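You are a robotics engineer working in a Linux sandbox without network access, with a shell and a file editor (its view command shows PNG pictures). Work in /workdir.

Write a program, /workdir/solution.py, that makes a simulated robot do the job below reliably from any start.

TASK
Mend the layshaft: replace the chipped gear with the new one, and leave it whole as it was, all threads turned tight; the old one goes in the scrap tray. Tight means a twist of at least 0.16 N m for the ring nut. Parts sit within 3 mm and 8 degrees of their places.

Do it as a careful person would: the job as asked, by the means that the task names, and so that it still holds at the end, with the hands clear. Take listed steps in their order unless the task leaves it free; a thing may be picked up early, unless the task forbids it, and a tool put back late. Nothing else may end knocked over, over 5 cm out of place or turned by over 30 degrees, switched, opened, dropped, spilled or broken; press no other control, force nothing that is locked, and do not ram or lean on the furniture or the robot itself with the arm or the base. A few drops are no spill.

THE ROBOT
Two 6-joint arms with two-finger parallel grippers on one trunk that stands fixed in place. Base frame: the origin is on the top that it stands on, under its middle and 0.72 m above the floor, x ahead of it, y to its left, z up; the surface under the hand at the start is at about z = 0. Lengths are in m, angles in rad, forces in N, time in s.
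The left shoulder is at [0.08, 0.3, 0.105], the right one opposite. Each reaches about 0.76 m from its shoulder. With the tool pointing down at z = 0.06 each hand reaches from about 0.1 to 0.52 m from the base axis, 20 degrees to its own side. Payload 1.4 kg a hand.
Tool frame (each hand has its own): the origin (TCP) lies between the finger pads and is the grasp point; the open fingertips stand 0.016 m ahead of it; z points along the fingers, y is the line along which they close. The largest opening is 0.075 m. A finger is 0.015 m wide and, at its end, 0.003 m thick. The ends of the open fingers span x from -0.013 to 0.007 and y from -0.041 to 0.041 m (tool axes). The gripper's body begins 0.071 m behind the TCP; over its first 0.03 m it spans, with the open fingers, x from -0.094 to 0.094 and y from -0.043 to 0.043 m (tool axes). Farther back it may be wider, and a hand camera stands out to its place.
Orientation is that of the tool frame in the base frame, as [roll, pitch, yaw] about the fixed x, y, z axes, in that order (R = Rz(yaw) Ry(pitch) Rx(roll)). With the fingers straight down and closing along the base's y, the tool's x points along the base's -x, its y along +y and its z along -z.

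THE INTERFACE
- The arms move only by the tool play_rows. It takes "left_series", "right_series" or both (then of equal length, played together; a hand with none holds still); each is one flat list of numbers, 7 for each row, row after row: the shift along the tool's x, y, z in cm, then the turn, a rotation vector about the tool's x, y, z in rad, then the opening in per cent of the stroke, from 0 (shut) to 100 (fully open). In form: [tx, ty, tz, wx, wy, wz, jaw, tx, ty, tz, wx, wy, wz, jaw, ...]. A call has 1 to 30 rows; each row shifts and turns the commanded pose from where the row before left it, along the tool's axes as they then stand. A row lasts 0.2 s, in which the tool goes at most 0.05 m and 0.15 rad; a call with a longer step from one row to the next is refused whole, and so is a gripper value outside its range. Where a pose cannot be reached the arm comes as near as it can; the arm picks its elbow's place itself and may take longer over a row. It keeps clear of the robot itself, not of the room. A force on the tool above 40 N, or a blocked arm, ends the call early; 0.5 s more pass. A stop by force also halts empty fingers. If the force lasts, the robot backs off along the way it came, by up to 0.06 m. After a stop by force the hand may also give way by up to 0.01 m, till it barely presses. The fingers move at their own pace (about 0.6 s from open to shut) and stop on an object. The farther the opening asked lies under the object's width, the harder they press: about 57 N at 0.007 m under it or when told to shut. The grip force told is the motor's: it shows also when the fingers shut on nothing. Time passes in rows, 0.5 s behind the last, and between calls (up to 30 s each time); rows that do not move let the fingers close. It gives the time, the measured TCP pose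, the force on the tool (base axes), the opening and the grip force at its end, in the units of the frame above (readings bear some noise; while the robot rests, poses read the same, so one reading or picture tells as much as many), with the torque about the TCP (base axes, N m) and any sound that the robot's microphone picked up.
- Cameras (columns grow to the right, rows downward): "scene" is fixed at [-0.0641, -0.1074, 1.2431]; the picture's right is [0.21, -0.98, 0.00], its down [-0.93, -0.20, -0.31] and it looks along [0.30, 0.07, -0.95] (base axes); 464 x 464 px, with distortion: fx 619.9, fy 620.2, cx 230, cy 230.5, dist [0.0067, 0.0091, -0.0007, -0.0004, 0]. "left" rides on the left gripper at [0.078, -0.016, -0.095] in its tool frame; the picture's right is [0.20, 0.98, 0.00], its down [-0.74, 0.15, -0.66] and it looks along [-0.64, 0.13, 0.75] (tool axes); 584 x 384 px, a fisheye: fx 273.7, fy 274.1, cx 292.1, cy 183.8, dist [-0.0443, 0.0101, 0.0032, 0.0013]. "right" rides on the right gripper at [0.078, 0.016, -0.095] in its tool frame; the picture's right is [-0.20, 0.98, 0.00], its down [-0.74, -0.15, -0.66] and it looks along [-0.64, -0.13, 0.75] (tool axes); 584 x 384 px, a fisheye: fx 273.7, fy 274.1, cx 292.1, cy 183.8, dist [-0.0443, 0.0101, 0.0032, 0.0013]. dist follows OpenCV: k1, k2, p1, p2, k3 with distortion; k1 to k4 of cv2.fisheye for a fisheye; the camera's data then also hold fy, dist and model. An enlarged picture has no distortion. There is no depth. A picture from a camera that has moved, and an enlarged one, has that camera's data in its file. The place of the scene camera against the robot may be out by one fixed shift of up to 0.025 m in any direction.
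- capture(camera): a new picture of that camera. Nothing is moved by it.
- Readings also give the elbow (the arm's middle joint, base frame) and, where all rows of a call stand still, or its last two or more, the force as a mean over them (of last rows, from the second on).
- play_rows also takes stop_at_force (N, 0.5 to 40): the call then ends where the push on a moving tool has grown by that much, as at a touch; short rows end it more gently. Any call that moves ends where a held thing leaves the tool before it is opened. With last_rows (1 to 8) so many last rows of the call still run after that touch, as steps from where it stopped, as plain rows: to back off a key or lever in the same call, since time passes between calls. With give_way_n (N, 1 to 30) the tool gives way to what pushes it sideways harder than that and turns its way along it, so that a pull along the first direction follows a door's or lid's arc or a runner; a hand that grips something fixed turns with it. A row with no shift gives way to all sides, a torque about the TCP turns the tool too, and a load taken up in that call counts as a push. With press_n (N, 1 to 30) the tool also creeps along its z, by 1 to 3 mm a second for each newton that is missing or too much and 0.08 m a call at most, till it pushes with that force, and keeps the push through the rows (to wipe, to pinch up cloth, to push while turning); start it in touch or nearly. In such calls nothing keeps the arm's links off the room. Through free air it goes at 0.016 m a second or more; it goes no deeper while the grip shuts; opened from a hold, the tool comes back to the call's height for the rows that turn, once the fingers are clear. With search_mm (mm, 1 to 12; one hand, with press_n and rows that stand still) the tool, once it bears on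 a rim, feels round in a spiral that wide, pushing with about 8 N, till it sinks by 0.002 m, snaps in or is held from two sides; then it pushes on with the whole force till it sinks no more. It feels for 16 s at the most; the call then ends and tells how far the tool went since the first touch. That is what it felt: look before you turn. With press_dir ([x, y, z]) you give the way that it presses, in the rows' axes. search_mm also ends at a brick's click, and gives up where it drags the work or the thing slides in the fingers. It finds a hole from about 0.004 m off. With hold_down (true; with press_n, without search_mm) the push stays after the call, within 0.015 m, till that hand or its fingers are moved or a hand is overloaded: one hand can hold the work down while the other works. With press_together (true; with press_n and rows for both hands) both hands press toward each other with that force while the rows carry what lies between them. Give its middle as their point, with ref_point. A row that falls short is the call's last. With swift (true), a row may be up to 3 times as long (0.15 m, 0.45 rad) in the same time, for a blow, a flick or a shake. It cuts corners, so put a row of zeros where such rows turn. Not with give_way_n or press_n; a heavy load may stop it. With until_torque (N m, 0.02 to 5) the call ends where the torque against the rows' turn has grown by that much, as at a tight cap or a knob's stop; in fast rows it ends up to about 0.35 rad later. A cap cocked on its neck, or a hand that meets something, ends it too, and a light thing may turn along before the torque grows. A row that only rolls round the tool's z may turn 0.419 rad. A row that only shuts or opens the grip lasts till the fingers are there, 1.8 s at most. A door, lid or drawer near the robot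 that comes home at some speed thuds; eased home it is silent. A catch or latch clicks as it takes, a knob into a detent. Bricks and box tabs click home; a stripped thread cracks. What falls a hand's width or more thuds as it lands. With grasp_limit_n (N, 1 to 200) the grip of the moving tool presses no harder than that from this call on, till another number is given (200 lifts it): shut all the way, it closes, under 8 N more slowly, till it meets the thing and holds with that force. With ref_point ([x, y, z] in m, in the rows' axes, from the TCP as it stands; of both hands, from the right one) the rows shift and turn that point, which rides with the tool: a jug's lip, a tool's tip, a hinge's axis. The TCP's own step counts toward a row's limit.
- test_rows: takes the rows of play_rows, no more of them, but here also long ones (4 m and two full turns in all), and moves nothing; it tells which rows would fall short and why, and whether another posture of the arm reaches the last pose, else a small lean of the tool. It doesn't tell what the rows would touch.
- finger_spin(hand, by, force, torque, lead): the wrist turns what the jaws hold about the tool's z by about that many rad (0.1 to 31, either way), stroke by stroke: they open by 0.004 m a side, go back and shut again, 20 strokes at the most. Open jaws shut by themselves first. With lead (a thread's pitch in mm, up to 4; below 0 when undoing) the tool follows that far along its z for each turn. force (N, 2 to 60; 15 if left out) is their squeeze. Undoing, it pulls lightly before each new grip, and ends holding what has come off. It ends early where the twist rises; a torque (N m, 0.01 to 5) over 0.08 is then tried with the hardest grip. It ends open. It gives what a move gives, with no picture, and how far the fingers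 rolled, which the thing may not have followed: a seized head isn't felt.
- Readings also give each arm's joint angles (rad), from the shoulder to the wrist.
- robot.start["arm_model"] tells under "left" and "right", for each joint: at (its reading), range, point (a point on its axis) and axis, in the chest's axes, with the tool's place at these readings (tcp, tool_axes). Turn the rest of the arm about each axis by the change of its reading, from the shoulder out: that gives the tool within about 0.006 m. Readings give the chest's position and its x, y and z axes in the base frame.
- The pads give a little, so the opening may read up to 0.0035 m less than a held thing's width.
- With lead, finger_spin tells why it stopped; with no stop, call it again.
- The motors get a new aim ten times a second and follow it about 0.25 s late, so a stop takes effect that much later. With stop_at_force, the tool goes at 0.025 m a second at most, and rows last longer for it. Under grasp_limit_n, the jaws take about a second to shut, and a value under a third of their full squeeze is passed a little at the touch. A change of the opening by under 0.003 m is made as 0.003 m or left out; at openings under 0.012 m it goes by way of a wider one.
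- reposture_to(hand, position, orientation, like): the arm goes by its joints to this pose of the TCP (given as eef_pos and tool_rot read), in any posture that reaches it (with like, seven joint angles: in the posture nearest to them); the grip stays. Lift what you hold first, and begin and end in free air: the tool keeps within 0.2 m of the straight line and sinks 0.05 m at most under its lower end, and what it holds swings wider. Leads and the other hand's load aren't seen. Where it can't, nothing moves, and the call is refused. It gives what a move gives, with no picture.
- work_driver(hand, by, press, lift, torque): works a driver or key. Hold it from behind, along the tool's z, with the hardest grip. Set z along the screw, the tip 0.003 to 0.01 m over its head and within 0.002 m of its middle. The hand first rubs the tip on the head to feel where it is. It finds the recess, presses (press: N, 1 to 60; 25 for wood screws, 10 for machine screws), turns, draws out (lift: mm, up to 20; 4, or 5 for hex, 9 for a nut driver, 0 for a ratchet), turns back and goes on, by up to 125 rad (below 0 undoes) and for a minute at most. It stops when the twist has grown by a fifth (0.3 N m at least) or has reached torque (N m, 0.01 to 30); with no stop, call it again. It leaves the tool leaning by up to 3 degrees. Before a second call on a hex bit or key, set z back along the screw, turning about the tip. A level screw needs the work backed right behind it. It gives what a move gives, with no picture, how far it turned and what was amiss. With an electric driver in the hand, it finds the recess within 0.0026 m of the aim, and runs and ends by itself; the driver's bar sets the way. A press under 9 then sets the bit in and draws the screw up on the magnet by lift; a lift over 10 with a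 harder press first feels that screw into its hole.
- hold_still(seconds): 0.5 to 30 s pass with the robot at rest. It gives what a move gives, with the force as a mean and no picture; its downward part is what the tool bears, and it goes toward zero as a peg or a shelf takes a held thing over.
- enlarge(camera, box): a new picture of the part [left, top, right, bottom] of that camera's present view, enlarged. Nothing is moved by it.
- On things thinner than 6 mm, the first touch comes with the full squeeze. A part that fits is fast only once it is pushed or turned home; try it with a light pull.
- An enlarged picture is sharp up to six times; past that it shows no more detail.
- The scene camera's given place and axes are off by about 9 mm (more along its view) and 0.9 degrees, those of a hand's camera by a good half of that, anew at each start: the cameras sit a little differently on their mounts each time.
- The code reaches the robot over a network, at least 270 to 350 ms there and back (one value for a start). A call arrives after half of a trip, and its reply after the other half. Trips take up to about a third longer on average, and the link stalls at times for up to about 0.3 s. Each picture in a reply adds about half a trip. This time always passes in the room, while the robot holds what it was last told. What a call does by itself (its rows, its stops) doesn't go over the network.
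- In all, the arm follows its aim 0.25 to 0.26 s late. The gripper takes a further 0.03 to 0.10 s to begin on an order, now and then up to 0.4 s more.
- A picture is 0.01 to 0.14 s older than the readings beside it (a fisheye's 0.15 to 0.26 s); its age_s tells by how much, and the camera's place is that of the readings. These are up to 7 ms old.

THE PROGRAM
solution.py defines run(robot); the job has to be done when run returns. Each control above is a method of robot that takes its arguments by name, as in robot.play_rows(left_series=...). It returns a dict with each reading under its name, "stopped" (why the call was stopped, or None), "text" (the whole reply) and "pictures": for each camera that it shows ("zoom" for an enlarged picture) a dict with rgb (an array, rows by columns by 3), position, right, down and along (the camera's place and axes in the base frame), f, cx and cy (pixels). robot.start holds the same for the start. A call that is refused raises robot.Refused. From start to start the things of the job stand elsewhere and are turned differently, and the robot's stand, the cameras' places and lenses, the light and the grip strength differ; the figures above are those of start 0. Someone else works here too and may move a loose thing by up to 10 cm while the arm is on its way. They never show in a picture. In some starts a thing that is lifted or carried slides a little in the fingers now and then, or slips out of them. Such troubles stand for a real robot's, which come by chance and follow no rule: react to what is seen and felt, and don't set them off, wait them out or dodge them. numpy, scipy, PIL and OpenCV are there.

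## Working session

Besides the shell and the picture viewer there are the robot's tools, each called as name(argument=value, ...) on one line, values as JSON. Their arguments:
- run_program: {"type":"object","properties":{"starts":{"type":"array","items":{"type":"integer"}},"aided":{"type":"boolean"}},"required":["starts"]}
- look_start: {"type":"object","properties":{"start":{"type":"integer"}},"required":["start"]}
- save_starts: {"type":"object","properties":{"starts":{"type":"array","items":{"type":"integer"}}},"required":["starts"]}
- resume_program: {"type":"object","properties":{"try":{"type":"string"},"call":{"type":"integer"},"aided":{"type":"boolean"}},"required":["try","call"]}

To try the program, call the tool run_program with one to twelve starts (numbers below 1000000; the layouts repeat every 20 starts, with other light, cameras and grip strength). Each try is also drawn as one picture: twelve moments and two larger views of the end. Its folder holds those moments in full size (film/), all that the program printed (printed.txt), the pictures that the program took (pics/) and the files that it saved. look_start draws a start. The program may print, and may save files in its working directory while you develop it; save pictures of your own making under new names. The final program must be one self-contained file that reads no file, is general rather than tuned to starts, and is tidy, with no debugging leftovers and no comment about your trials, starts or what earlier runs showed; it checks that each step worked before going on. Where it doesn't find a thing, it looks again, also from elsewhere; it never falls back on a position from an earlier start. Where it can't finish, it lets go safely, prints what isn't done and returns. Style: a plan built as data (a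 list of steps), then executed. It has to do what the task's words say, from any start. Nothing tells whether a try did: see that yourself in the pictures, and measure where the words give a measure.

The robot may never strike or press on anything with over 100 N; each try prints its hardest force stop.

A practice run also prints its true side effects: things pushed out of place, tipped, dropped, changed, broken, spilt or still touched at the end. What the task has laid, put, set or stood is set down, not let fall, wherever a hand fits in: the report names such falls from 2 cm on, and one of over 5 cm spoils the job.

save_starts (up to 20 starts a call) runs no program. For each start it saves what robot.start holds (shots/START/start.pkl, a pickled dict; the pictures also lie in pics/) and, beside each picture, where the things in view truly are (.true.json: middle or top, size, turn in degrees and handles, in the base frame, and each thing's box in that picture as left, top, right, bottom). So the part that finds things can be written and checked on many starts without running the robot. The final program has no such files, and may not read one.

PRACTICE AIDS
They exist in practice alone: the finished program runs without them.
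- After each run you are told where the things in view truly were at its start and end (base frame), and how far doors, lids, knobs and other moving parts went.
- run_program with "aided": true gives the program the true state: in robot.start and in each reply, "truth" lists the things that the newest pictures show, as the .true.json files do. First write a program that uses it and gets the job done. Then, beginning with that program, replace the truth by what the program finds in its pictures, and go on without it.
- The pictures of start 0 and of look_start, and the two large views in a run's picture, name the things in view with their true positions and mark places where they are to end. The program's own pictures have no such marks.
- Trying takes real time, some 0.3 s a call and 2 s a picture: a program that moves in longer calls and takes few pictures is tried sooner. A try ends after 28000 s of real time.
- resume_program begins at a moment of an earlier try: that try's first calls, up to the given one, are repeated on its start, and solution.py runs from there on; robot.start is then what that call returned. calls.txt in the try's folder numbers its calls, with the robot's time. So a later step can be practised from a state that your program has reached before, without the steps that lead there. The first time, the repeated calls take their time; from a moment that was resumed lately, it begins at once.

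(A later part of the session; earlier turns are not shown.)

run_program(starts=[1,15,2,4,6,9,10,19], aided=true)

```text
start 1: the program ran to its end; ended at 956 s after 476 calls; force stops 0; side effects: none; picture: runs/020_start1/film.png
truly, at the start (base frame, m): large gear middle [0.32, -0.05, 0.052], turned -90.0 degrees; new gear middle [0.413, -0.199, 0.018], turned 161.0 degrees; small gear middle [0.32, -0.05, 0.096], turned -90.0 degrees; bronze spacer middle [0.32, -0.05, 0.063], turned -90.0 degrees; shaft bearing middle [0.32, -0.05, 0.108], turned -90.0 degrees; ring nut middle [0.32, -0.05, 0.119], turned -90.0 degrees; chipped gear middle [0.32, -0.05, 0.074], turned -90.0 degrees; scrap tray top [0.249, -0.203, 0.016], turned -88.0 degrees; scrap tray middle [0.249, -0.203, 0.026], turned -88.0 degrees; leaflet middle [0.601, -0.133, 0.133], turned -91.0 degrees; splined shaft middle [0.32, -0.05, 0.069], turned -90.0 degrees; gearbox board middle [0.325, -0.05, 0.01], turned -90.0 degrees; mudguard middle [0.503, -0.698, 0.069], turned -90.0 degrees
truly, at the end (base frame, m): large gear middle [0.32, -0.05, 0.052], turned -90.0 degrees; new gear middle [0.32, -0.05, 0.074], turned -150.0 degrees; small gear middle [0.32, -0.05, 0.096], turned -90.0 degrees; bronze spacer middle [0.32, -0.05, 0.063], turned -90.0 degrees; bronze spacer middle [0.32, -0.05, 0.085], turned -88.0 degrees; shaft bearing middle [0.32, -0.05, 0.108], turned -82.0 degrees; ring nut middle [0.32, -0.05, 0.119], turned -71.0 degrees; chipped gear middle [0.267, -0.197, 0.022], turned -108.0 degrees; scrap tray top [0.25, -0.204, 0.016], turned -89.0 degrees; scrap tray middle [0.25, -0.204, 0.026], turned -89.0 degrees; leaflet middle [0.601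, -0.133, 0.133], turned -91.0 degrees; splined shaft middle [0.32, -0.05, 0.069], turned -90.0 degrees; gearbox board middle [0.325, -0.05, 0.01], turned -90.0 degrees; mudguard middle [0.503, -0.698, 0.069], turned -90.0 degrees
230 scrap chipped gear : the right hand cannot be raised there
230 lay_by : there is no free place to lay it down
230 lay_by : there is no free place to lay it down
230 lay_by : there is no free place to lay it down
calls 476 pics 123 cpu 67

start 15: the program ran to its end; ended at 962 s after 462 calls; force stops 0; side effects: none; picture: runs/020_start15/film.png
truly, at the start (base frame, m): large gear middle [0.32, 0.0, 0.052], turned -90.0 degrees; new gear middle [0.424, -0.1, 0.018], turned 12.0 degrees; small gear middle [0.32, 0.0, 0.096], turned -90.0 degrees; shaft bearing middle [0.32, 0.0, 0.108], turned -90.0 degrees; ring nut middle [0.32, 0.0, 0.119], turned -90.0 degrees; chipped gear middle [0.32, 0.0, 0.074], turned -90.0 degrees; scrap tray top [0.386, -0.246, 0.016], turned -175.0 degrees; scrap tray middle [0.386, -0.246, 0.026], turned -175.0 degrees; gearbox board middle [0.325, 0.0, 0.01], turned -90.0 degrees; splined shaft middle [0.32, 0.0, 0.069], turned -90.0 degrees; leaflet middle [0.585, -0.012, 0.133], turned -90.0 degrees; mudguard middle [0.503, -0.648, 0.069], turned -90.0 degrees
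truly, at the end (base frame, m): large gear middle [0.32, 0.0, 0.052], turned -90.0 degrees; new gear middle [0.32, -0.001, 0.074], turned 30.0 degrees; small gear middle [0.32, 0.0, 0.096], turned -90.0 degrees; bronze spacer middle [0.319, 0.0, 0.085], turned -81.0 degrees; shaft bearing middle [0.32, 0.0, 0.108], turned -89.0 degrees; ring nut middle [0.32, 0.0, 0.119], turned -70.0 degrees; chipped gear middle [0.379, -0.248, 0.022], turned -130.0 degrees; scrap tray top [0.386, -0.246, 0.016], turned -175.0 degrees; scrap tray middle [0.386, -0.246, 0.026], turned -175.0 degrees; gearbox board middle [0.325, 0.0, 0.01], turned -90.0 degrees; splined shaft middle [0.32, 0.0, 0.069], turned -90.0 degrees; leaflet middle [0.585, -0.012, 0.133], turned -90.0 degrees; mudguard middle [0.503, -0.648, 0.069], turned -90.0 degrees
calls 462 pics 118 cpu 65

start 2: the program ran to its end; ended at 1019 s after 510 calls; force stops 0; side effects: none; picture: runs/020_start2/film.png
truly, at the start (base frame, m): large gear middle [0.32, 0.05, 0.052], turned -90.0 degrees; new gear middle [0.444, -0.122, 0.018], turned 86.0 degrees; small gear middle [0.32, 0.05, 0.096], turned -90.0 degrees; bronze spacer middle [0.32, 0.05, 0.063], turned -90.0 degrees; bronze spacer middle [0.32, 0.05, 0.085], turned -90.0 degrees; shaft bearing middle [0.32, 0.05, 0.108], turned -90.0 degrees; ring nut middle [0.32, 0.05, 0.119], turned -90.0 degrees; chipped gear middle [0.32, 0.05, 0.074], turned -90.0 degrees; scrap tray top [0.34, -0.24, 0.016], turned -90.0 degrees; scrap tray middle [0.34, -0.24, 0.026], turned -90.0 degrees; gearbox board middle [0.325, 0.05, 0.01], turned -90.0 degrees; splined shaft middle [0.32, 0.05, 0.069], turned -90.0 degrees; mudguard middle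 [0.503, -0.598, 0.069], turned -90.0 degrees; leaflet middle [0.61, 0.0, 0.133], turned -92.0 degrees; old engine middle [0.336, -0.706, 0.132], turned -90.0 degrees; polish pot middle [0.656, -0.645, 0.015], turned -90.0 degrees
truly, at the end (base frame, m): large gear middle [0.32, 0.05, 0.052], turned -90.0 degrees; new gear middle [0.32, 0.05, 0.074], turned 150.0 degrees; small gear middle [0.32, 0.051, 0.096], turned -90.0 degrees; bronze spacer middle [0.32, 0.05, 0.063], turned -90.0 degrees; bronze spacer middle [0.32, 0.05, 0.085], turned -80.0 degrees; shaft bearing middle [0.32, 0.05, 0.108], turned -90.0 degrees; ring nut middle [0.32, 0.05, 0.119], turned 82.0 degrees; chipped gear middle [0.336, -0.242, 0.022], turned -131.0 degrees; scrap tray top [0.34, -0.24, 0.016], turned -90.0 degrees; scrap tray middle [0.34, -0.24, 0.026], turned -90.0 degrees; gearbox board middle [0.325, 0.05, 0.01], turned -90.0 degrees; splined shaft middle [0.32, 0.05, 0.069], turned -90.0 degrees; mudguard middle [0.503, -0.598, 0.069], turned -90.0 degrees; leaflet middle [0.61, 0.0, 0.133], turned -92.0 degrees; old engine middle [0.336, -0.706, 0.132], turned -90.0 degrees; polish pot middle [0.656, -0.645, 0.015], turned -90.0 degrees
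342 screw_on ring nut : the fingers missed the ring nut
347 screw_on ring nut : the ring nut is not where it should be
382 screw_on ring nut : the left hand does not reach a pose
388 screw_on ring nut : the left hand does not reach a pose
calls 510 pics 140 cpu 72

start 4: the program ran to its end; ended at 724 s after 415 calls; force stops 0; side effects: none; picture: runs/020_start4/film.png
truly, at the start (base frame, m): large gear middle [0.32, 0.05, 0.052], turned -90.0 degrees; new gear middle [0.372, -0.099, 0.018], turned -61.0 degrees; small gear middle [0.32, 0.05, 0.096], turned -90.0 degrees; bronze spacer middle [0.32, 0.05, 0.063], turned -90.0 degrees; shaft bearing middle [0.32, 0.05, 0.108], turned -90.0 degrees; ring nut middle [0.32, 0.05, 0.119], turned -90.0 degrees; chipped gear middle [0.32, 0.05, 0.074], turned -90.0 degrees; scrap tray top [0.34, -0.24, 0.016], turned -90.0 degrees; scrap tray middle [0.34, -0.24, 0.026], turned -90.0 degrees; gearbox board middle [0.325, 0.05, 0.01], turned -90.0 degrees; splined shaft middle [0.32, 0.05, 0.069], turned -90.0 degrees; mudguard middle [0.503, -0.598, 0.069], turned -90.0 degrees; leaflet middle [0.584, 0.012, 0.133], turned -90.0 degrees; old engine middle [0.336, -0.706, 0.132], turned -90.0 degrees
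truly, at the end (base frame, m): large gear middle [0.32, 0.05, 0.052], turned -90.0 degrees; new gear middle [0.319, 0.05, 0.074], turned -30.0 degrees; small gear middle [0.325, 0.293, 0.02], turned -47.0 degrees; bronze spacer middle [0.209, 0.25, 0.017], turned -51.0 degrees; shaft bearing middle [0.327, 0.222, 0.02], turned -62.0 degrees; ring nut middle [0.255, 0.219, 0.02], turned -30.0 degrees; chipped gear middle [0.333, -0.24, 0.022], turned -131.0 degrees; scrap tray top [0.34, -0.24, 0.016], turned -90.0 degrees; scrap tray middle [0.34, -0.24, 0.026], turned -90.0 degrees; gearbox board middle [0.325, 0.05, 0.01], turned -90.0 degrees; splined shaft middle [0.32, 0.05, 0.069], turned -90.0 degrees; mudguard middle [0.503, -0.598, 0.069], turned -90.0 degrees; leaflet middle [0.584, 0.012, 0.133], turned -90.0 degrees; old engine middle [0.336, -0.706, 0.132], turned -90.0 degrees
154 unscrew ring nut : the ring nut is not where it should be
271 mount spacer : the spacer is not where it should be
284 mount spacer : the spacer is not where it should be
321 mount spacer : the spacer is not where it should be
359 mount spacer : the spacer is not where it should be
385 mount spacer : the spacer is not where it should be
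411 mount spacer : the spacer is not where it should be
Not done: mount spacer; mount small gear; mount bearing; screw_on ring nut
calls 415 pics 166 cpu 74

start 6: the program ran to its end; ended at 962 s after 447 calls; force stops 0; side effects: none; picture: runs/020_start6/film.png
truly, at the start (base frame, m): large gear middle [0.32, 0.05, 0.052], turned -90.0 degrees; new gear middle [0.37, -0.125, 0.018], turned 139.0 degrees; small gear middle [0.32, 0.05, 0.096], turned -90.0 degrees; shaft bearing middle [0.32, 0.05, 0.108], turned -90.0 degrees; ring nut middle [0.32, 0.05, 0.119], turned -90.0 degrees; chipped gear middle [0.32, 0.05, 0.074], turned -90.0 degrees; scrap tray top [0.34, -0.24, 0.016], turned -90.0 degrees; scrap tray middle [0.34, -0.24, 0.026], turned -90.0 degrees; gearbox board middle [0.325, 0.05, 0.01], turned -90.0 degrees; splined shaft middle [0.32, 0.05, 0.069], turned -90.0 degrees; mudguard middle [0.503, -0.598, 0.069], turned -90.0 degrees; leaflet middle [0.597, -0.028, 0.133], turned -87.0 degrees; old engine middle [0.336, -0.706, 0.132], turned -90.0 degrees
truly, at the end (base frame, m): large gear middle [0.32, 0.05, 0.052], turned -90.0 degrees; new gear middle [0.32, 0.05, 0.074], turned 89.0 degrees; small gear middle [0.319, 0.051, 0.096], turned -90.0 degrees; bronze spacer middle [0.32, 0.051, 0.085], turned -90.0 degrees; shaft bearing middle [0.32, 0.051, 0.108], turned -91.0 degrees; ring nut middle [0.32, 0.05, 0.119], turned -67.0 degrees; chipped gear middle [0.334, -0.239, 0.022], turned -132.0 degrees; scrap tray top [0.34, -0.24, 0.016], turned -90.0 degrees; scrap tray middle [0.34, -0.24, 0.026], turned -90.0 degrees; gearbox board middle [0.325, 0.05, 0.01], turned -90.0 degrees; splined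 shaft middle [0.32, 0.05, 0.069], turned -90.0 degrees; mudguard middle [0.503, -0.598, 0.069], turned -90.0 degrees; leaflet middle [0.597, -0.028, 0.133], turned -87.0 degrees; old engine middle [0.336, -0.706, 0.132], turned -90.0 degrees
calls 447 pics 122 cpu 66

start 9: the program ran to its end; ended at 1001 s after 630 calls; force stops 0; side effects: none; picture: runs/020_start9/film.png
truly, at the start (base frame, m): large gear middle [0.32, 0.05, 0.052], turned -90.0 degrees; new gear middle [0.396, -0.124, 0.018], turned -29.0 degrees; small gear middle [0.32, 0.05, 0.096], turned -90.0 degrees; bronze spacer middle [0.32, 0.05, 0.063], turned -90.0 degrees; shaft bearing middle [0.32, 0.05, 0.108], turned -90.0 degrees; ring nut middle [0.32, 0.05, 0.119], turned -90.0 degrees; chipped gear middle [0.32, 0.05, 0.074], turned -90.0 degrees; scrap tray top [0.34, -0.24, 0.016], turned -90.0 degrees; scrap tray middle [0.34, -0.24, 0.026], turned -90.0 degrees; gearbox board middle [0.325, 0.05, 0.01], turned -90.0 degrees; splined shaft middle [0.32, 0.05, 0.069], turned -90.0 degrees; mudguard middle [0.503, -0.598, 0.069], turned -90.0 degrees; leaflet middle [0.601, 0.037, 0.133], turned -88.0 degrees; old engine middle [0.336, -0.706, 0.132], turned -90.0 degrees; polish pot middle [0.656, -0.645, 0.015], turned -90.0 degrees
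truly, at the end (base frame, m): large gear middle [0.32, 0.05, 0.052], turned -90.0 degrees; new gear middle [0.32, 0.05, 0.074], turned -30.0 degrees; small gear middle [0.32, 0.05, 0.096], turned -90.0 degrees; shaft bearing middle [0.32, 0.05, 0.108], turned -91.0 degrees; ring nut middle [0.362, 0.205, 0.028], turned 21.0 degrees; chipped gear middle [0.332, -0.241, 0.022], turned -131.0 degrees; scrap tray top [0.34, -0.241, 0.016], turned -90.0 degrees; scrap tray middle [0.34, -0.241, 0.026], turned -90.0 degrees; gearbox board middle [0.325, 0.05, 0.01], turned -90.0 degrees; splined shaft middle [0.32, 0.05, 0.069], turned -90.0 degrees; mudguard middle [0.503, -0.598, 0.069], turned -90.0 degrees; leaflet middle [0.601, 0.037, 0.133], turned -88.0 degrees; old engine middle [0.336, -0.706, 0.132], turned -90.0 degrees; polish pot middle [0.656, -0.645, 0.015], turned -90.0 degrees
149 unscrew ring nut : the ring nut slipped out of the fingers
349 screw_on ring nut : the ring nut is not where it should be
442 screw_on ring nut : the ring nut is nowhere to be seen
472 screw_on ring nut : the ring nut is not where it should be
570 screw_on ring nut : the ring nut is nowhere to be seen
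602 screw_on ring nut : the ring nut is not where it should be
626 screw_on ring nut : the ring nut is not where it should be
Not done: screw_on ring nut
calls 630 pics 316 cpu 119

start 10: the program ran to its end; ended at 443 s after 208 calls; force stops 0; side effects: none; picture: runs/020_start10/film.png
truly, at the start (base frame, m): large gear middle [0.32, 0.05, 0.052], turned -90.0 degrees; new gear middle [0.425, -0.099, 0.018], turned 23.0 degrees; small gear middle [0.32, 0.05, 0.096], turned -90.0 degrees; bronze spacer middle [0.32, 0.05, 0.063], turned -90.0 degrees; bronze spacer middle [0.32, 0.05, 0.085], turned -90.0 degrees; shaft bearing middle [0.32, 0.05, 0.108], turned -90.0 degrees; ring nut middle [0.32, 0.05, 0.119], turned -90.0 degrees; chipped gear middle [0.32, 0.05, 0.074], turned -90.0 degrees; scrap tray top [0.34, -0.24, 0.016], turned -90.0 degrees; scrap tray middle [0.34, -0.24, 0.026], turned -90.0 degrees; gearbox board middle [0.325, 0.05, 0.01], turned -90.0 degrees; splined shaft middle [0.32, 0.05, 0.069], turned -90.0 degrees; mudguard middle [0.503, -0.598, 0.069], turned -90.0 degrees; leaflet middle [0.613, -0.04, 0.133], turned -96.0 degrees; old engine middle [0.336, -0.706, 0.132], turned -90.0 degrees; polish pot middle [0.656, -0.645, 0.015], turned -90.0 degrees
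truly, at the end (base frame, m): large gear middle [0.32, 0.05, 0.052], turned -90.0 degrees; new gear middle [0.425, -0.099, 0.018], turned 23.0 degrees; small gear middle [0.335, 0.292, 0.02], turned -47.0 degrees; bronze spacer middle [0.32, 0.05, 0.063], turned -90.0 degrees; bronze spacer middle [0.32, 0.05, 0.085], turned -90.0 degrees; shaft bearing middle [0.336, 0.22, 0.02], turned -61.0 degrees; ring nut middle [0.267, 0.221, 0.02], turned -28.0 degrees; chipped gear middle [0.32, 0.05, 0.074], turned -90.0 degrees; scrap tray top [0.34, -0.24, 0.016], turned -90.0 degrees; scrap tray middle [0.34, -0.24, 0.026], turned -90.0 degrees; gearbox board middle [0.325, 0.05, 0.01], turned -90.0 degrees; splined shaft middle [0.32, 0.05, 0.069], turned -90.0 degrees; mudguard middle [0.503, -0.598, 0.069], turned -90.0 degrees; leaflet middle [0.613, -0.04, 0.133], turned -96.0 degrees; old engine middle [0.336, -0.706, 0.132], turned -90.0 degrees
189 set_aside spacer : no hand reaches both the spacer and its place
192 set_aside spacer : no hand reaches both the spacer and its place
195 set_aside spacer : no hand reaches both the spacer and its place
198 set_aside spacer : no hand reaches both the spacer and its place
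201 set_aside spacer : no hand reaches both the spacer and its place
204 set_aside spacer : no hand reaches both the spacer and its place
Not done: set_aside spacer; scrap chipped gear; mount new gear; mount spacer; mount small gear; mount bearing; screw_on ring nut
calls 208 pics 43 cpu 47

start 19: the program ran to its end; ended at 954 s after 486 calls; force stops 0; side effects: none; picture: runs/020_start19/film.png
truly, at the start (base frame, m): large gear middle [0.32, 0.0, 0.052], turned -90.0 degrees; new gear middle [0.34, -0.157, 0.018], turned -105.0 degrees; small gear middle [0.32, 0.0, 0.096], turned -90.0 degrees; shaft bearing middle [0.32, 0.0, 0.108], turned -90.0 degrees; ring nut middle [0.32, 0.0, 0.119], turned -90.0 degrees; chipped gear middle [0.32, 0.0, 0.074], turned -90.0 degrees; scrap tray top [0.34, -0.29, 0.016], turned -90.0 degrees; scrap tray middle [0.34, -0.29, 0.026], turned -90.0 degrees; gearbox board middle [0.325, 0.0, 0.01], turned -90.0 degrees; splined shaft middle [0.32, 0.0, 0.069], turned -90.0 degrees; leaflet middle [0.603, 0.001, 0.133], turned -90.0 degrees; mudguard middle [0.503, -0.648, 0.069], turned -90.0 degrees
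truly, at the end (base frame, m): large gear middle [0.32, 0.0, 0.052], turned -90.0 degrees; new gear middle [0.32, 0.0, 0.074], turned -90.0 degrees; small gear middle [0.32, 0.0, 0.096], turned -90.0 degrees; bronze spacer middle [0.32, 0.0, 0.085], turned -89.0 degrees; shaft bearing middle [0.32, 0.0, 0.108], turned -89.0 degrees; ring nut middle [0.32, 0.0, 0.119], turned -84.0 degrees; chipped gear middle [0.338, -0.291, 0.022], turned -137.0 degrees; scrap tray top [0.34, -0.292, 0.016], turned -90.0 degrees; scrap tray middle [0.34, -0.292, 0.026], turned -90.0 degrees; gearbox board middle [0.325, 0.0, 0.01], turned -90.0 degrees; splined shaft middle [0.32, 0.0, 0.069], turned -90.0 degrees; leaflet middle [0.603, 0.001, 0.133], turned -90.0 degrees; mudguard middle [0.503, -0.648, 0.069], turned -90.0 degrees
220 scrap chipped gear : the chipped gear slipped out of the fingers
calls 486 pics 131 cpu 71
```

```bash
cd /workdir; ls; ls dev; wc -l dev/p*.py dev/x_common.py
```

```text
dev
m0.png
m1.png
pics
runs
shots
solution.py
start0
base0.py
build.sh
dbg.py
kin.py
lg.py
mont.py
old_p3.py
old_p4.py
p1_geo.py
p2_vis.py
p2b_parts.py
p3_hand.py
p4_job.py
t1.py
t10.py
t11.py
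t12.py
t13.py
t14.py
t15.py
t16.py
t2.py
t3.py
t4.py
t5.py
t6.py
t7.py
t8.py
t9.py
vis.py
x1.py
x2.py
x3.py
x4.py
x5.py
x6.py
x7.py
x8.py
x_common.py
  126 dev/p1_geo.py
  250 dev/p2_vis.py
  219 dev/p2b_parts.py
  249 dev/p3_hand.py
  521 dev/p4_job.py
   95 dev/x_common.py
 1460 total
```

```bash
cd /workdir; cat dev/p1_geo.py dev/p2_vis.py
```

```text
"""Replaces the chipped gear of a gearbox layshaft.

All work is planned in the shaft's frame: origin on the bench under the shaft, z up.
Each hand finds its own joint and camera errors from pictures of the shaft's green plate.
"""
from functools import cached_property
from itertools import product

import cv2
import numpy as np
from scipy.ndimage import gaussian_filter1d
from scipy.optimize import least_squares
from scipy.spatial.transform import Rotation

MM = 1e-3
DEG = np.pi / 180
UP = np.array([0.0, 0.0, 1.0])


class Trouble(Exception):
    """A step did not work."""


# ---------------------------------------------------------------- geometry

def pose(position=(0, 0, 0), rotation=np.eye(3)):
    frame = np.eye(4)
    frame[:3, :3], frame[:3, 3] = rotation, position
    return frame


def inverse(frame):
    return pose(-frame[:3, :3].T @ frame[:3, 3], frame[:3, :3].T)


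def turn(vector):
    return cv2.Rodrigues(np.asarray(vector, float))[0]


def turn_vector(rotation):
    return Rotation.from_matrix(rotation).as_rotvec()


def twist(six):
    return pose(six[:3], turn(six[3:6]))


def apply(frame, points):
    return np.asarray(points) @ frame[:3, :3].T + frame[:3, 3]


def shifted(frame, by):
    return pose(frame[:3, 3] + by, frame[:3, :3])


def at_height(frame, z):
    return shifted(frame, UP * (z - frame[2, 3]))


def difference(goal, frame):
    """Shift and turn, in the outer axes, that lead from frame to goal."""
    return np.r_[goal[:3, 3] - frame[:3, 3], turn_vector(goal[:3, :3] @ frame[:3, :3].T)]


def displaced(frame, six):
    return pose(frame[:3, 3] + six[:3], turn(six[3:]) @ frame[:3, :3])


def upright(position, yaw=0.0):
    return pose(position, turn(UP * yaw))


def heading(frame):
    return np.arctan2(-frame[0, 1], frame[1, 1])


def pointing(yaw, lean=0.0):
    """Tool axes with the fingers down, leaning away from the camera about their closing line."""
    return turn(UP * yaw) @ turn([0, -lean, 0]) @ np.diag([-1.0, 1.0, -1.0])


def wrap(angle, period=2 * np.pi):
    return (angle + period / 2) % period - period / 2


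def unit(vectors):
    return vectors / (np.linalg.norm(vectors, axis=-1, keepdims=True) + 1e-12)


class Chain:
    """Kinematics of one arm in the base frame."""
    JOINTS = [0, 1, 3, 4, 5, 6]

    def __init__(self, model, chest):
        self.home, self.limits, points, axes = (
            np.array(model[key], float)[self.JOINTS] for key in ("at", "range", "point", "axis"))
        self.points, self.axes = points + chest, unit(axes)
        self.tool = pose(np.add(model["tcp"], chest),
                         Rotation.from_matrix(np.transpose(model["tool_axes"])).as_matrix())

    def walk(self, joints):
        """The tool's pose and its Jacobian."""
        frame, points, axes = np.eye(4), [], []
        for point, axis, angle in zip(self.points, self.axes, joints - self.home):
            points.append(apply(frame, point))
            axes.append(frame[:3, :3] @ axis)
            rotation = turn(axis * angle)
            frame = frame @ pose(point - rotation @ point, rotation)
        frame = frame @ self.tool
        return frame, np.c_[np.cross(axes, frame[:3, 3] - points), axes].T

    def forward(self, joints):
        return self.walk(joints)[0]

    def solve(self, goal, joints):
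        """The joint angles nearest to the given ones that reach the goal, or None."""
        joints = np.array(joints)
        for _ in range(40):
            frame, jacobian = self.walk(joints)
            error = difference(goal, frame)
            if np.abs(error).max() < 1e-5:
                return joints
            step = np.linalg.solve(jacobian.T @ jacobian + 1e-6 * np.eye(6), jacobian.T @ error)
            joints += step * min(1.0, 0.4 / np.abs(step).max())
        return None


# ---------------------------------------------------------------- pictures

class View:
    """A picture with its lens."""

    def __init__(self, picture):
        self.image = np.asarray(picture["rgb"], np.float32)
        self.focal = np.array([picture["f"], picture.get("fy", picture["f"])])
        self.centre = np.array([picture["cx"], picture["cy"]])
        self.fisheye = picture["dist"] if picture.get("model") == "fisheye" else None
        axes = np.c_[picture["right"], picture["down"], picture["along"]]
        self.told = pose(picture["position"], Rotation.from_matrix(axes).as_matrix())

    def project(self, points):
        """Pixels of points given in the camera's frame."""
        flat, depth = points[..., :2], points[..., 2:]
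        if self.fisheye is None:
            return flat / np.maximum(depth, 1e-4) * self.focal + self.centre
        radius = np.linalg.norm(flat, axis=-1, keepdims=True) + 1e-12
        angle = np.arctan2(radius, depth)
        bent = angle * np.polyval(np.r_[self.fisheye[::-1], 1], angle ** 2)
        return flat / radius * bent * self.focal + self.centre

    def pixels(self, millimetres, ray):
        """How many whole pixels these lengths cover at the end of the ray."""
        return np.ceil(np.multiply(millimetres, MM) * self.focal[0] / np.linalg.norm(ray))

    def sample(self, pixels, image=None):
        """Colours at these pixels; NaN outside the picture."""
        image = self.image if image is None else image
        grid = pixels.reshape(-1, pixels.shape[-2], 2).astype(np.float32)
        colours = cv2.remap(image, grid, None, cv2.INTER_LINEAR, borderValue=(np.nan,) * 4)
        return colours.reshape(pixels.shape[:-1] + image.shape[2:])

    def outline(self, frame, points, tangents):
        """Pixels of edge points and the edges' normals in the picture."""
        pixels = self.project(apply(frame, points))
        along = unit(self.project(apply(frame, points + 1e-4 * tangents)) - pixels)
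        return pixels, np.stack([-along[..., 1], along[..., 0]], -1)

    def from_above(self, camera, middle, half, cell, blur=0.5):
        """The picture laid on the level plane through middle, and that plane's points."""
        steps = np.arange(-half, half + cell / 2, cell)
        grid = np.stack(np.meshgrid(steps, steps, [0.0], indexing="ij"), -1)[:, :, 0] + middle
        return self.sample(self.project(apply(inverse(camera), grid)),
                           cv2.GaussianBlur(self.image, (0, 0), blur)), grid

    @cached_property
    def field(self):
        return edge_field(self.image, 1.3)


def greenness(colours):
    return (colours[..., 1] - colours[..., 0]) / (colours[..., 1] + colours[..., 0] + 12)


def darkness(colours):
    return -np.log(colours.mean(-1) + 12)


def trace(view, frame, points, tangents, reach, measure):
    """Looks across each model edge, reach pixels either way, for the steepest change.

    measure turns the colours along those lines into the steepness that counts. Gives the
    model points, the pixels found, the normals and the steepness there.
    """
    pixels, normals = view.outline(frame, points, tangents)
    steps = np.arange(-reach - 4, reach + 4.1, 0.5)
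    lines = pixels[:, None] + steps[:, None] * normals[:, None]
    along = normals[:, None, ::-1] * [1, -1]
    steep = np.nan_to_num(measure(sum(view.sample(lines + k * along) for k in (-1, 0, 1)) / 3))
    best = steep[:, 8:-8].argmax(1) + 8
    before, peak, after = (steep[np.arange(len(best)), best + k] for k in (-1, 0, 1))
    fine = np.clip((before - after) / np.minimum(before - 2 * peak + after, -1e-9) / 2, -1, 1)
    found = pixels + (steps[best] + fine / 2)[:, None] * normals
    return points, found, normals, np.where((peak >= before) & (peak >= after), peak, 0)


def fall(values):
    return -2 * gaussian_filter1d(values, 2.0, axis=1, order=1)


def darkening(lines):
    return fall(darkness(lines))


def leaving_green(lines):
    level = np.nan_to_num(lines[..., 1] + lines[..., 0]).mean(1, keepdims=True)
    green_before = np.roll(gaussian_filter1d(greenness(lines), 2.0, axis=1), 6, axis=1) > 0.04
    return fall((lines[..., 1] - lines[..., 0]) / (level + 12)) * green_before


def clear(edges, least):
    return tuple(column[edges[3] > least] for column in edges)


def misfit(view, frame, edges):
    points, found, normals, _ = edges
    return ((view.project(apply(frame, points)) - found) * normals).sum(1)


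def robust(residuals, size, slack):
    """Minimises residuals(x) -> (measured, prior); far-off measurements count little."""
    def weighed(x):
        measured, prior = residuals(x)
        return np.r_[np.sign(measured) * np.sqrt(np.log1p((measured / slack) ** 2)), prior]
    return least_squares(weighed, np.zeros(size), x_scale=0.01, max_nfev=15).x


def polyline(corners, spacing):
    points, tangents = [], []
    for start, end in zip(corners[:-1], corners[1:]):
        count = max(1, round(np.linalg.norm(end - start) / spacing))
        points.append(start + np.outer((np.arange(count) + 0.5) / count, end - start))
        tangents.append(np.tile(unit(end - start), (count, 1)))
    return np.vstack(points), np.vstack(tangents)


def circle(radius, height, count):
    angles = np.arange(count) * 2 * np.pi / count
    outward = np.c_[np.cos(angles), np.sin(angles), np.zeros(count)]
    return outward * radius + UP * height, np.cross(UP, outward)


# ---------------------------------------------------------------- the plate and the fingers

BOARD_TOP = 12 * MM
PLATE_HALF = np.array([60, 70]) * MM
PLATE_TOP = 28.5 * MM
PLATE_ROUND = 2 * MM
PLATE_POINTS = 70
SHAFT_TOP = 126 * MM
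TIP_AHEAD = 16 * MM
FINGER_OUTLINE = np.array([[-13, 0, 5.5], [-4.5, 0, 16], [6, 0, 16], [6, 1.0, 16.2],
                           [6, 2.2, 16.7], [6, 3.1, 15.6], [6, 6.1, -1]]) * MM


def rectangle(half_sides, height, spacing):
    corners = np.array([[1, -1], [1, 1], [-1, 1], [-1, -1], [1, -1]]) * half_sides
    return polyline(np.c_[corners, np.full(5, height)], spacing)


def per_side(points, half_sides):
    """How many of these points lie on each side of a rectangle, fewest first."""
    return np.sort((np.c_[points[:, :2], -points[:, :2]] > np.tile(half_sides, 2) - 2.1 * MM).sum(0))


def plate_outline(eye):
    """The plate's rounded top edges as seen from eye, less those over a side in plain view."""
    points, tangents = rectangle(PLATE_HALF, PLATE_TOP, 2.5 * MM)
    outward = np.cross(tangents, UP)
    slant = np.arctan2(((points - eye) * outward).sum(1), eye[2] - PLATE_TOP)
    grazed = np.maximum(slant, 0)[:, None]
    points += PLATE_ROUND * ((np.cos(grazed) - 1) * outward + (np.sin(grazed) - 1) * UP)
    return points[slant > -6 * DEG], tangents[slant > -6 * DEG]


def fit_plate(view, camera, reaches, hints=lambda camera: []):
    """Refines the camera's pose in the shaft's frame; gives how many edge points agree, and it.

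    hints gives the misfits of a camera pose to whatever else is known.
    """
    start, change = camera, np.zeros(6)
    spread = np.r_[[20 * MM] * 3, [4 * DEG] * 3]
    for reach in view.pixels(reaches, camera[:3, 3] - UP * PLATE_TOP):
        edges = clear(trace(view, inverse(camera), *plate_outline(camera[:3, 3]), reach,
                            leaving_green), 0.025)
        if len(edges[0]) < 20:
            return 0, camera

        def residuals(x):
            moved = start @ twist(change + x)
            return misfit(view, inverse(moved), edges), np.r_[(change + x) / spread, hints(moved)]
        change = change + robust(residuals, 6, reach / 8)
        camera = start @ twist(change)
    sides = per_side(edges[0][np.abs(misfit(view, inverse(camera), edges)) < 0.7], PLATE_HALF)
    return sides.sum() * (sides[1] >= 10), camera


def find_rectangle(view, camera, middle, half_sides, shade, yaws):
    """The pose and score of the level rectangle whose shade best exceeds that of its surround."""
    cell, border = 4 * MM, 20 * MM
    colours, grid = view.from_above(camera, middle, 0.32, cell)
    shades = np.nan_to_num(shade(colours))
    steps = np.arange(-30, 31) * cell
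    offsets = np.stack(np.meshgrid(steps, steps, indexing="ij"), -1)
    best, found = -np.inf, None
    for yaw in yaws:
        beyond = (np.abs(offsets @ turn(UP * yaw)[:2, :2]) - half_sides).max(-1)
        inside, around = (beyond < 0) & (beyond > -1.5 * border), (beyond > 0) & (beyond < border)
        score = cv2.filter2D(shades, -1, inside / inside.sum() - around / around.sum(),
                             borderType=cv2.BORDER_CONSTANT)
        if score.max() > best:
            best = score.max()
            found = upright(grid[np.unravel_index(score.argmax(), score.shape)] * [1, 1, 0], yaw)
    return found, best


def find_plate(view, camera, near):
    """The rough pose of the plate, or None."""
    plate, score = find_rectangle(view, camera, [*near[:2], PLATE_TOP], PLATE_HALF,
                                  lambda colours: np.clip(greenness(colours), -0.15, 0.15),
                                  np.arange(-44, 45, 4) * DEG)
    return plate if score > 0.06 else None


def locate_camera(view, camera):
    """The camera's pose in the shaft's frame from a picture of the plate, or None."""
    plate = find_plate(view, camera, (0, 0))
    guesses = [camera] if plate is None else [camera, inverse(plate) @ camera]
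    agreeing, camera = max((fit_plate(view, guess, reaches) for guess in guesses
                            for reaches in ((3, 3, 2, 1, 1), (12, 8, 4, 3, 2, 1))),
                           key=lambda fitted: fitted[0])
    return camera if agreeing >= PLATE_POINTS else None


def finger_outline(side, width):
    corners = (FINGER_OUTLINE + [0, width / 2, 0]) * [1, side, 1]
    return polyline(corners[::-side], 0.7 * MM)


def fit_mount(views, mount, width):
    """The camera's true pose on the gripper, from the open fingertips in like pictures."""
    view = views[0]
    shade = darkness(cv2.GaussianBlur(np.max([v.image for v in views], 0), (0, 0), 1.2))
    slope = np.stack(np.gradient(shade)[::-1], -1)
    slope = (slope / (np.linalg.norm(slope, axis=-1, keepdims=True) + 0.03)).astype(np.float32)
    shifts = np.stack(np.meshgrid(*[np.arange(-60, 61)] * 2), -1).reshape(-1, 1, 2)
    outlines = [finger_outline(side, width) for side in (-1, 1)]
    tips, seen = [], []
    for points, tangents in outlines:
        pixels, normals = view.outline(inverse(mount), points, tangents)
        score = -np.nansum(view.sample(pixels + shifts, slope) * normals, (1, 2))
        tips.append(points.mean(0))
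        seen.append(view.project(apply(inverse(mount), tips[-1])) + shifts[score.argmax(), 0])
    shift = least_squares(lambda x: (view.project(apply(
        inverse(shifted(mount, x)), tips)) - seen).ravel(), np.zeros(3), x_scale=MM).x
    mount = shifted(mount, shift)
    points, tangents = (np.vstack(column) for column in zip(*outlines))
    spread = np.r_[[5 * MM] * 3, [0.1 * DEG] * 3]
    for reach in (5, 3, 2):
        traced = [clear(trace(v, inverse(mount), points, tangents, reach, darkening), 0.06)
                  for v in views]
        edges = tuple(np.concatenate(column) for column in zip(*traced))
        mount = displaced(mount, robust(lambda x: (
            misfit(view, inverse(displaced(mount, x)), edges), x / spread), 6, 0.7))
    agreeing = (np.abs(misfit(view, inverse(mount), edges)) < 1).sum()
    return mount, agreeing / (len(points) * len(views))
```

```bash
cd /workdir; cat dev/p2b_parts.py
```

```text
# ---------------------------------------------------------------- the parts

ALIKE = 0.3
CHAMFER = 0.83 * MM
SPLINE_YAW = 90 * DEG
SPLINE_PITCH = 60 * DEG
TOOTH = np.array([[-2.5, 1.8], [0.04, 1.56], [2.1, 0.72]]) * MM
SLOT = np.array([[8.52, 2.52], [10.57, 2.52]]) * MM


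def repeated(flank, count):
    """The closed outline of count like teeth, from the corners of one flank."""
    corners = np.c_[np.r_[flank * [1, -1], flank[::-1]], np.zeros(2 * len(flank))]
    return np.vstack([corners @ turn(UP * 2 * np.pi * k / count).T for k in range(count)]
                     + [corners[:1]])


def flat_loop(points, tangents):
    return points, tangents, np.tile(UP, (len(points), 2, 1))


def ring_loops(outer, inner, height):
    """The circular edges of a chamfered ring, with the normals of the two faces at each."""
    low, high = CHAMFER, height - CHAMFER
    profile = [(outer - CHAMFER, 0), (outer, low), (outer, high), (outer - CHAMFER, height),
               (inner + CHAMFER, height), (inner, high), (inner, low), (inner + CHAMFER, 0)]
    for corner, (radius, z) in enumerate(profile):
        points, tangents = circle(radius, z, int(8 * radius / MM))
        slopes = (corner + np.array([[-2], [-1]])) * 45 * DEG
        yield points, tangents, np.cos(slopes) * np.cross(tangents, UP)[:, None] + np.sin(slopes) * UP


class Part:
    """A ring or gear. Its frame lies in the middle of its foot, with x along a spline slot."""

    def __init__(self, name, seat, diameter, height, bore=0.0, teeth=0, seal=(), coloured=False):
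        self.name, self.seat, self.diameter, self.height = name, seat, diameter, height
        self.bore, self.teeth, self.coloured = bore, teeth, coloured
        self.frame, self.last_seen = upright(UP * seat, SPLINE_YAW), None
        if teeth:
            loops = [flat_loop(*polyline(corners + UP * height, 0.8 * MM)) for corners in (
                repeated(TOOTH + [teeth * MM, 0], teeth), repeated(SLOT, 6))]
        else:
            loops = [*ring_loops(diameter / 2, bore / 2, height),
                     *(flat_loop(*circle(edge / 2, height - CHAMFER, 100)) for edge in seal)]
        self.points, self.tangents, self.faces = (np.vstack(column) for column in zip(*loops))

    def lose(self, frame):
        self.frame, self.last_seen = None, frame

    def edges(self, eye):
        """Its edge points and their tangents in sight of an eye given in its own frame."""
        rays = unit(eye - self.points)
        facing = np.sort((self.faces * rays[:, None]).sum(-1))
        rise = self.height - CHAMFER - self.points[:, 2:]
        at_top = np.linalg.norm((self.points + rays / rays[:, 2:] * rise)[:, :2], axis=1)
        in_bore = np.linalg.norm(self.points[:, :2], axis=1) < self.bore / 2 + 2 * CHAMFER
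        hidden = in_bore & (rise[:, 0] > CHAMFER) & (at_top > self.bore / 2)
        keep = (facing[:, 1] > 0) & (np.abs(facing[:, 0] - 0.15) > 0.15) & ~hidden
        return self.points[keep], self.tangents[keep]


def edge_field(image, blur):
    """How clearly and which way an edge runs at each pixel, as a doubled angle."""
    shades = cv2.GaussianBlur(np.log(image + 12), (0, 0), blur)
    slope = np.gradient(shades, axis=1) + 1j * np.gradient(shades, axis=0)
    power = (np.abs(slope) ** 2).sum(-1)
    field = np.nan_to_num((slope ** 2).sum(-1)) / (
        np.nan_to_num(power) + 6 * np.median(np.r_[power[np.isfinite(power)], 0]) + 1e-6)
    return np.dstack([field.real, field.imag]).astype(np.float32)


def doubled(normals):
    return np.c_[normals[:, 0] ** 2 - normals[:, 1] ** 2, 2 * normals[:, 0] * normals[:, 1]]


def contrast(lines):
    slopes = gaussian_filter1d(lines, 2.0, axis=1, order=1) / (lines.mean(1, keepdims=True) + 12)
    return 2 * np.linalg.norm(slopes, axis=-1)


def likeness(view, frame, part):
    """How well the picture's edges follow those of the part at this pose in the camera's frame."""
    pixels, normals = view.outline(frame, *part.edges(inverse(frame)[:3, 3]))
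    return np.nansum(view.sample(pixels[None], view.field)[0] * doubled(normals)) / len(pixels)


def search_plane(view, plane, part, reach, cell):
    """The likeliest poses of a part that lies on a plane, within reach of the plane's origin.

    The plane and the poses are in the camera's frame; each pose comes with its score.
    """
    half = int((part.diameter / 2 + part.height) / cell)
    pixel = np.linalg.norm(plane[:3, 3]) / view.focal[0]
    colours, grid = view.from_above(inverse(plane), UP * part.height, reach + half * cell, cell,
                                    0.4 * cell / pixel)
    field = edge_field(colours, 0.9)
    eye = inverse(plane)[:3, 3]
    points, tangents = part.edges(eye)
    if reach > part.diameter:
        points, tangents = (column[points[:, 2] > part.height / 2] for column in (points, tangents))
    points = points + (eye - points) * ((part.height - points[:, 2:]) / (eye[2] - points[:, 2:]))
    step = cell / (part.diameter / 2) * 1.5
    yaws = np.arange(0, 2 * np.pi / part.teeth, step) if part.teeth else np.zeros(1)
    scores = []
    for yaw in yaws:
        rotation = turn(UP * yaw)
        cells = np.clip(np.round((points @ rotation.T)[:, :2] / cell).astype(int), -half, half)
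        kernel = np.zeros((2 * half + 1, 2 * half + 1, 2), np.float32)
        np.add.at(kernel, tuple(cells.T + half), doubled(tangents @ rotation.T) * [1, -1])
        scores.append(sum(cv2.filter2D(field[..., k], -1, kernel[..., k]) for k in (0, 1)))
    scores = np.array(scores)[:, half:-half, half:-half] / len(points)
    best = scores.max(0)
    peaks = np.argwhere(best == cv2.dilate(best, np.ones((half, half))))
    return [(best[i, j], plane @ upright(grid[i + half, j + half] * [1, 1, 0],
                                         yaws[scores[:, i, j].argmax()]))
            for i, j in sorted(peaks, key=lambda peak: -best[tuple(peak)])[:4]]


def fit_part(view, frame, part):
    """Refines a part's pose in the camera's frame; gives its likeness there and the pose."""
    if part.teeth:
        frame = max((frame @ upright(0, 2 * np.pi * k / part.teeth) for k in range(part.teeth // 2)),
                    key=lambda turned: likeness(view, turned, part))
    start, change = frame, np.zeros(6)
    spread = np.r_[[3 * MM] * 3, 3 * DEG, 3 * DEG, (3 if part.teeth else 0.01) * DEG]
    for reach in view.pixels((0.65, 0.45, 0.3, 0.25, 0.25), frame[:3, 3]):
        edges = clear(trace(view, frame, *part.edges(inverse(frame)[:3, 3]), reach, contrast), 0.01)
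        if len(edges[0]) < 30:
            return 0.0, frame
        change = change + robust(lambda x: (
            misfit(view, start @ twist(change + x), edges), (change + x) / spread), 6, reach / 3)
        frame = start @ twist(change)
    return likeness(view, frame, part), frame


def find_part(view, part, guesses, reach):
    """The part's likeness and pose near the best of these guesses, in the camera's frame."""
    found = [search_plane(view, guess, part, reach, 0.3 * MM)[0] for guess in guesses]
    found.sort(key=lambda candidate: -candidate[0])
    score, frame = max((fit_part(view, frame, part) for _, frame in found[:2]),
                       key=lambda fitted: fitted[0])
    face = circle(0.37 * part.diameter, part.height, 40)[0]
    red, _, blue = np.nan_to_num(view.sample(view.project(apply(frame, face))[None])[0]).T + 4
    tint = np.median((red - blue) / (red + blue))
    return (score if (tint > 0.25 if part.coloured else tint < 0.4) else 0.0), frame


def anchor_camera(view, camera, nut):
    """Sharpens a camera pose by where the seated nut shows; None if the two do not agree."""
    score, frame = find_part(view, nut, [inverse(camera) @ nut.frame], 12 * MM)
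    top = apply(frame, UP * nut.height)

    def hints(moved):
        gap = apply(inverse(moved) @ nut.frame, UP * nut.height) - top
        return np.r_[np.cross(gap, unit(top)) / (0.05 * MM), gap @ unit(top) / (0.5 * MM)]
    agreeing, camera = fit_plate(view, camera, (8, 5, 3, 2, 1, 1), hints)
    return camera if score > ALIKE and agreeing >= PLATE_POINTS else None


def layshaft_parts():
    return {part.name: part for part in (
        Part("ring nut", 114 * MM, 28 * MM, 11 * MM, bore=12.5 * MM),
        Part("bearing", 102 * MM, 35 * MM, 11 * MM, bore=15 * MM, seal=(20.85 * MM, 29 * MM),
             coloured=True),
        Part("small gear", 90 * MM, 43 * MM, 12 * MM, teeth=20),
        Part("spacer", 80 * MM, 30 * MM, 10 * MM, bore=20.65 * MM, coloured=True),
        Part("chipped gear", 68 * MM, 51 * MM, 12 * MM, teeth=24, coloured=True),
        Part("new gear", 68 * MM, 51 * MM, 12 * MM, teeth=24))}


# ---------------------------------------------------------------- the scrap tray

TRAY_HALF = np.array([65, 55]) * MM
TRAY_RIM = 40 * MM
TRAY_FLOOR = 16 * MM


def redness(colours):
    return (colours[..., 0] - colours[..., 1]) / (colours[..., 0] + colours[..., 1] + 12)


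def leaving_red(lines):
    red = gaussian_filter1d(redness(lines), 2.0, axis=1)
    return fall(redness(lines)) * (np.roll(red, 6, axis=1) > 0.28)


def tray_outline(eye):
    """The straight stretches of the tray's outline as seen from an eye in its own frame."""
    points, tangents = rectangle(TRAY_HALF, TRAY_RIM, 3 * MM)
    points[((points - eye) * np.cross(tangents, UP)).sum(1) < 0, 2] = BOARD_TOP
    keep = (TRAY_HALF - np.abs(points[:, :2])).max(1) > 12 * MM
    return points[keep], tangents[keep]


def fit_tray(view, camera, tray):
    """Refines the tray's pose; gives how many edge points bear it out, and the pose."""
    for reach in view.pixels((16, 10, 5, 3), camera[:3, 3] - tray[:3, 3]):
        frame = inverse(camera) @ tray
        edges = clear(trace(view, frame, *tray_outline(inverse(frame)[:3, 3]), reach,
                            leaving_red), 0.04)
        if len(edges[0]) < 30:
            return 0, tray
        x = robust(lambda x: (misfit(view, frame @ upright([x[0], x[1], 0], x[2]), edges),
                              x / [20 * MM, 20 * MM, 10 * DEG]), 3, reach / 3)
        tray = tray @ upright([x[0], x[1], 0], x[2])
    sides = per_side(edges[0][np.abs(misfit(view, inverse(camera) @ tray, edges)) < 4], TRAY_HALF)
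    return sides.sum() * (sides[1] >= 6), tray


def find_tray(view, camera, near):
    """The tray's pose in the shaft's frame, or None."""
    rough, score = find_rectangle(view, camera, [*near[:2], (BOARD_TOP + TRAY_RIM) / 2], TRAY_HALF,
                                  lambda colours: np.clip(redness(colours) - 0.3, 0, 0.15),
                                  np.arange(0, 180, 6) * DEG)
    agreeing, tray = max((fit_tray(view, camera, rough @ upright(0, yaw)) for yaw in (0, 90 * DEG)),
                         key=lambda fitted: fitted[0])
    return tray if score > 0.04 and agreeing >= 40 else None
```

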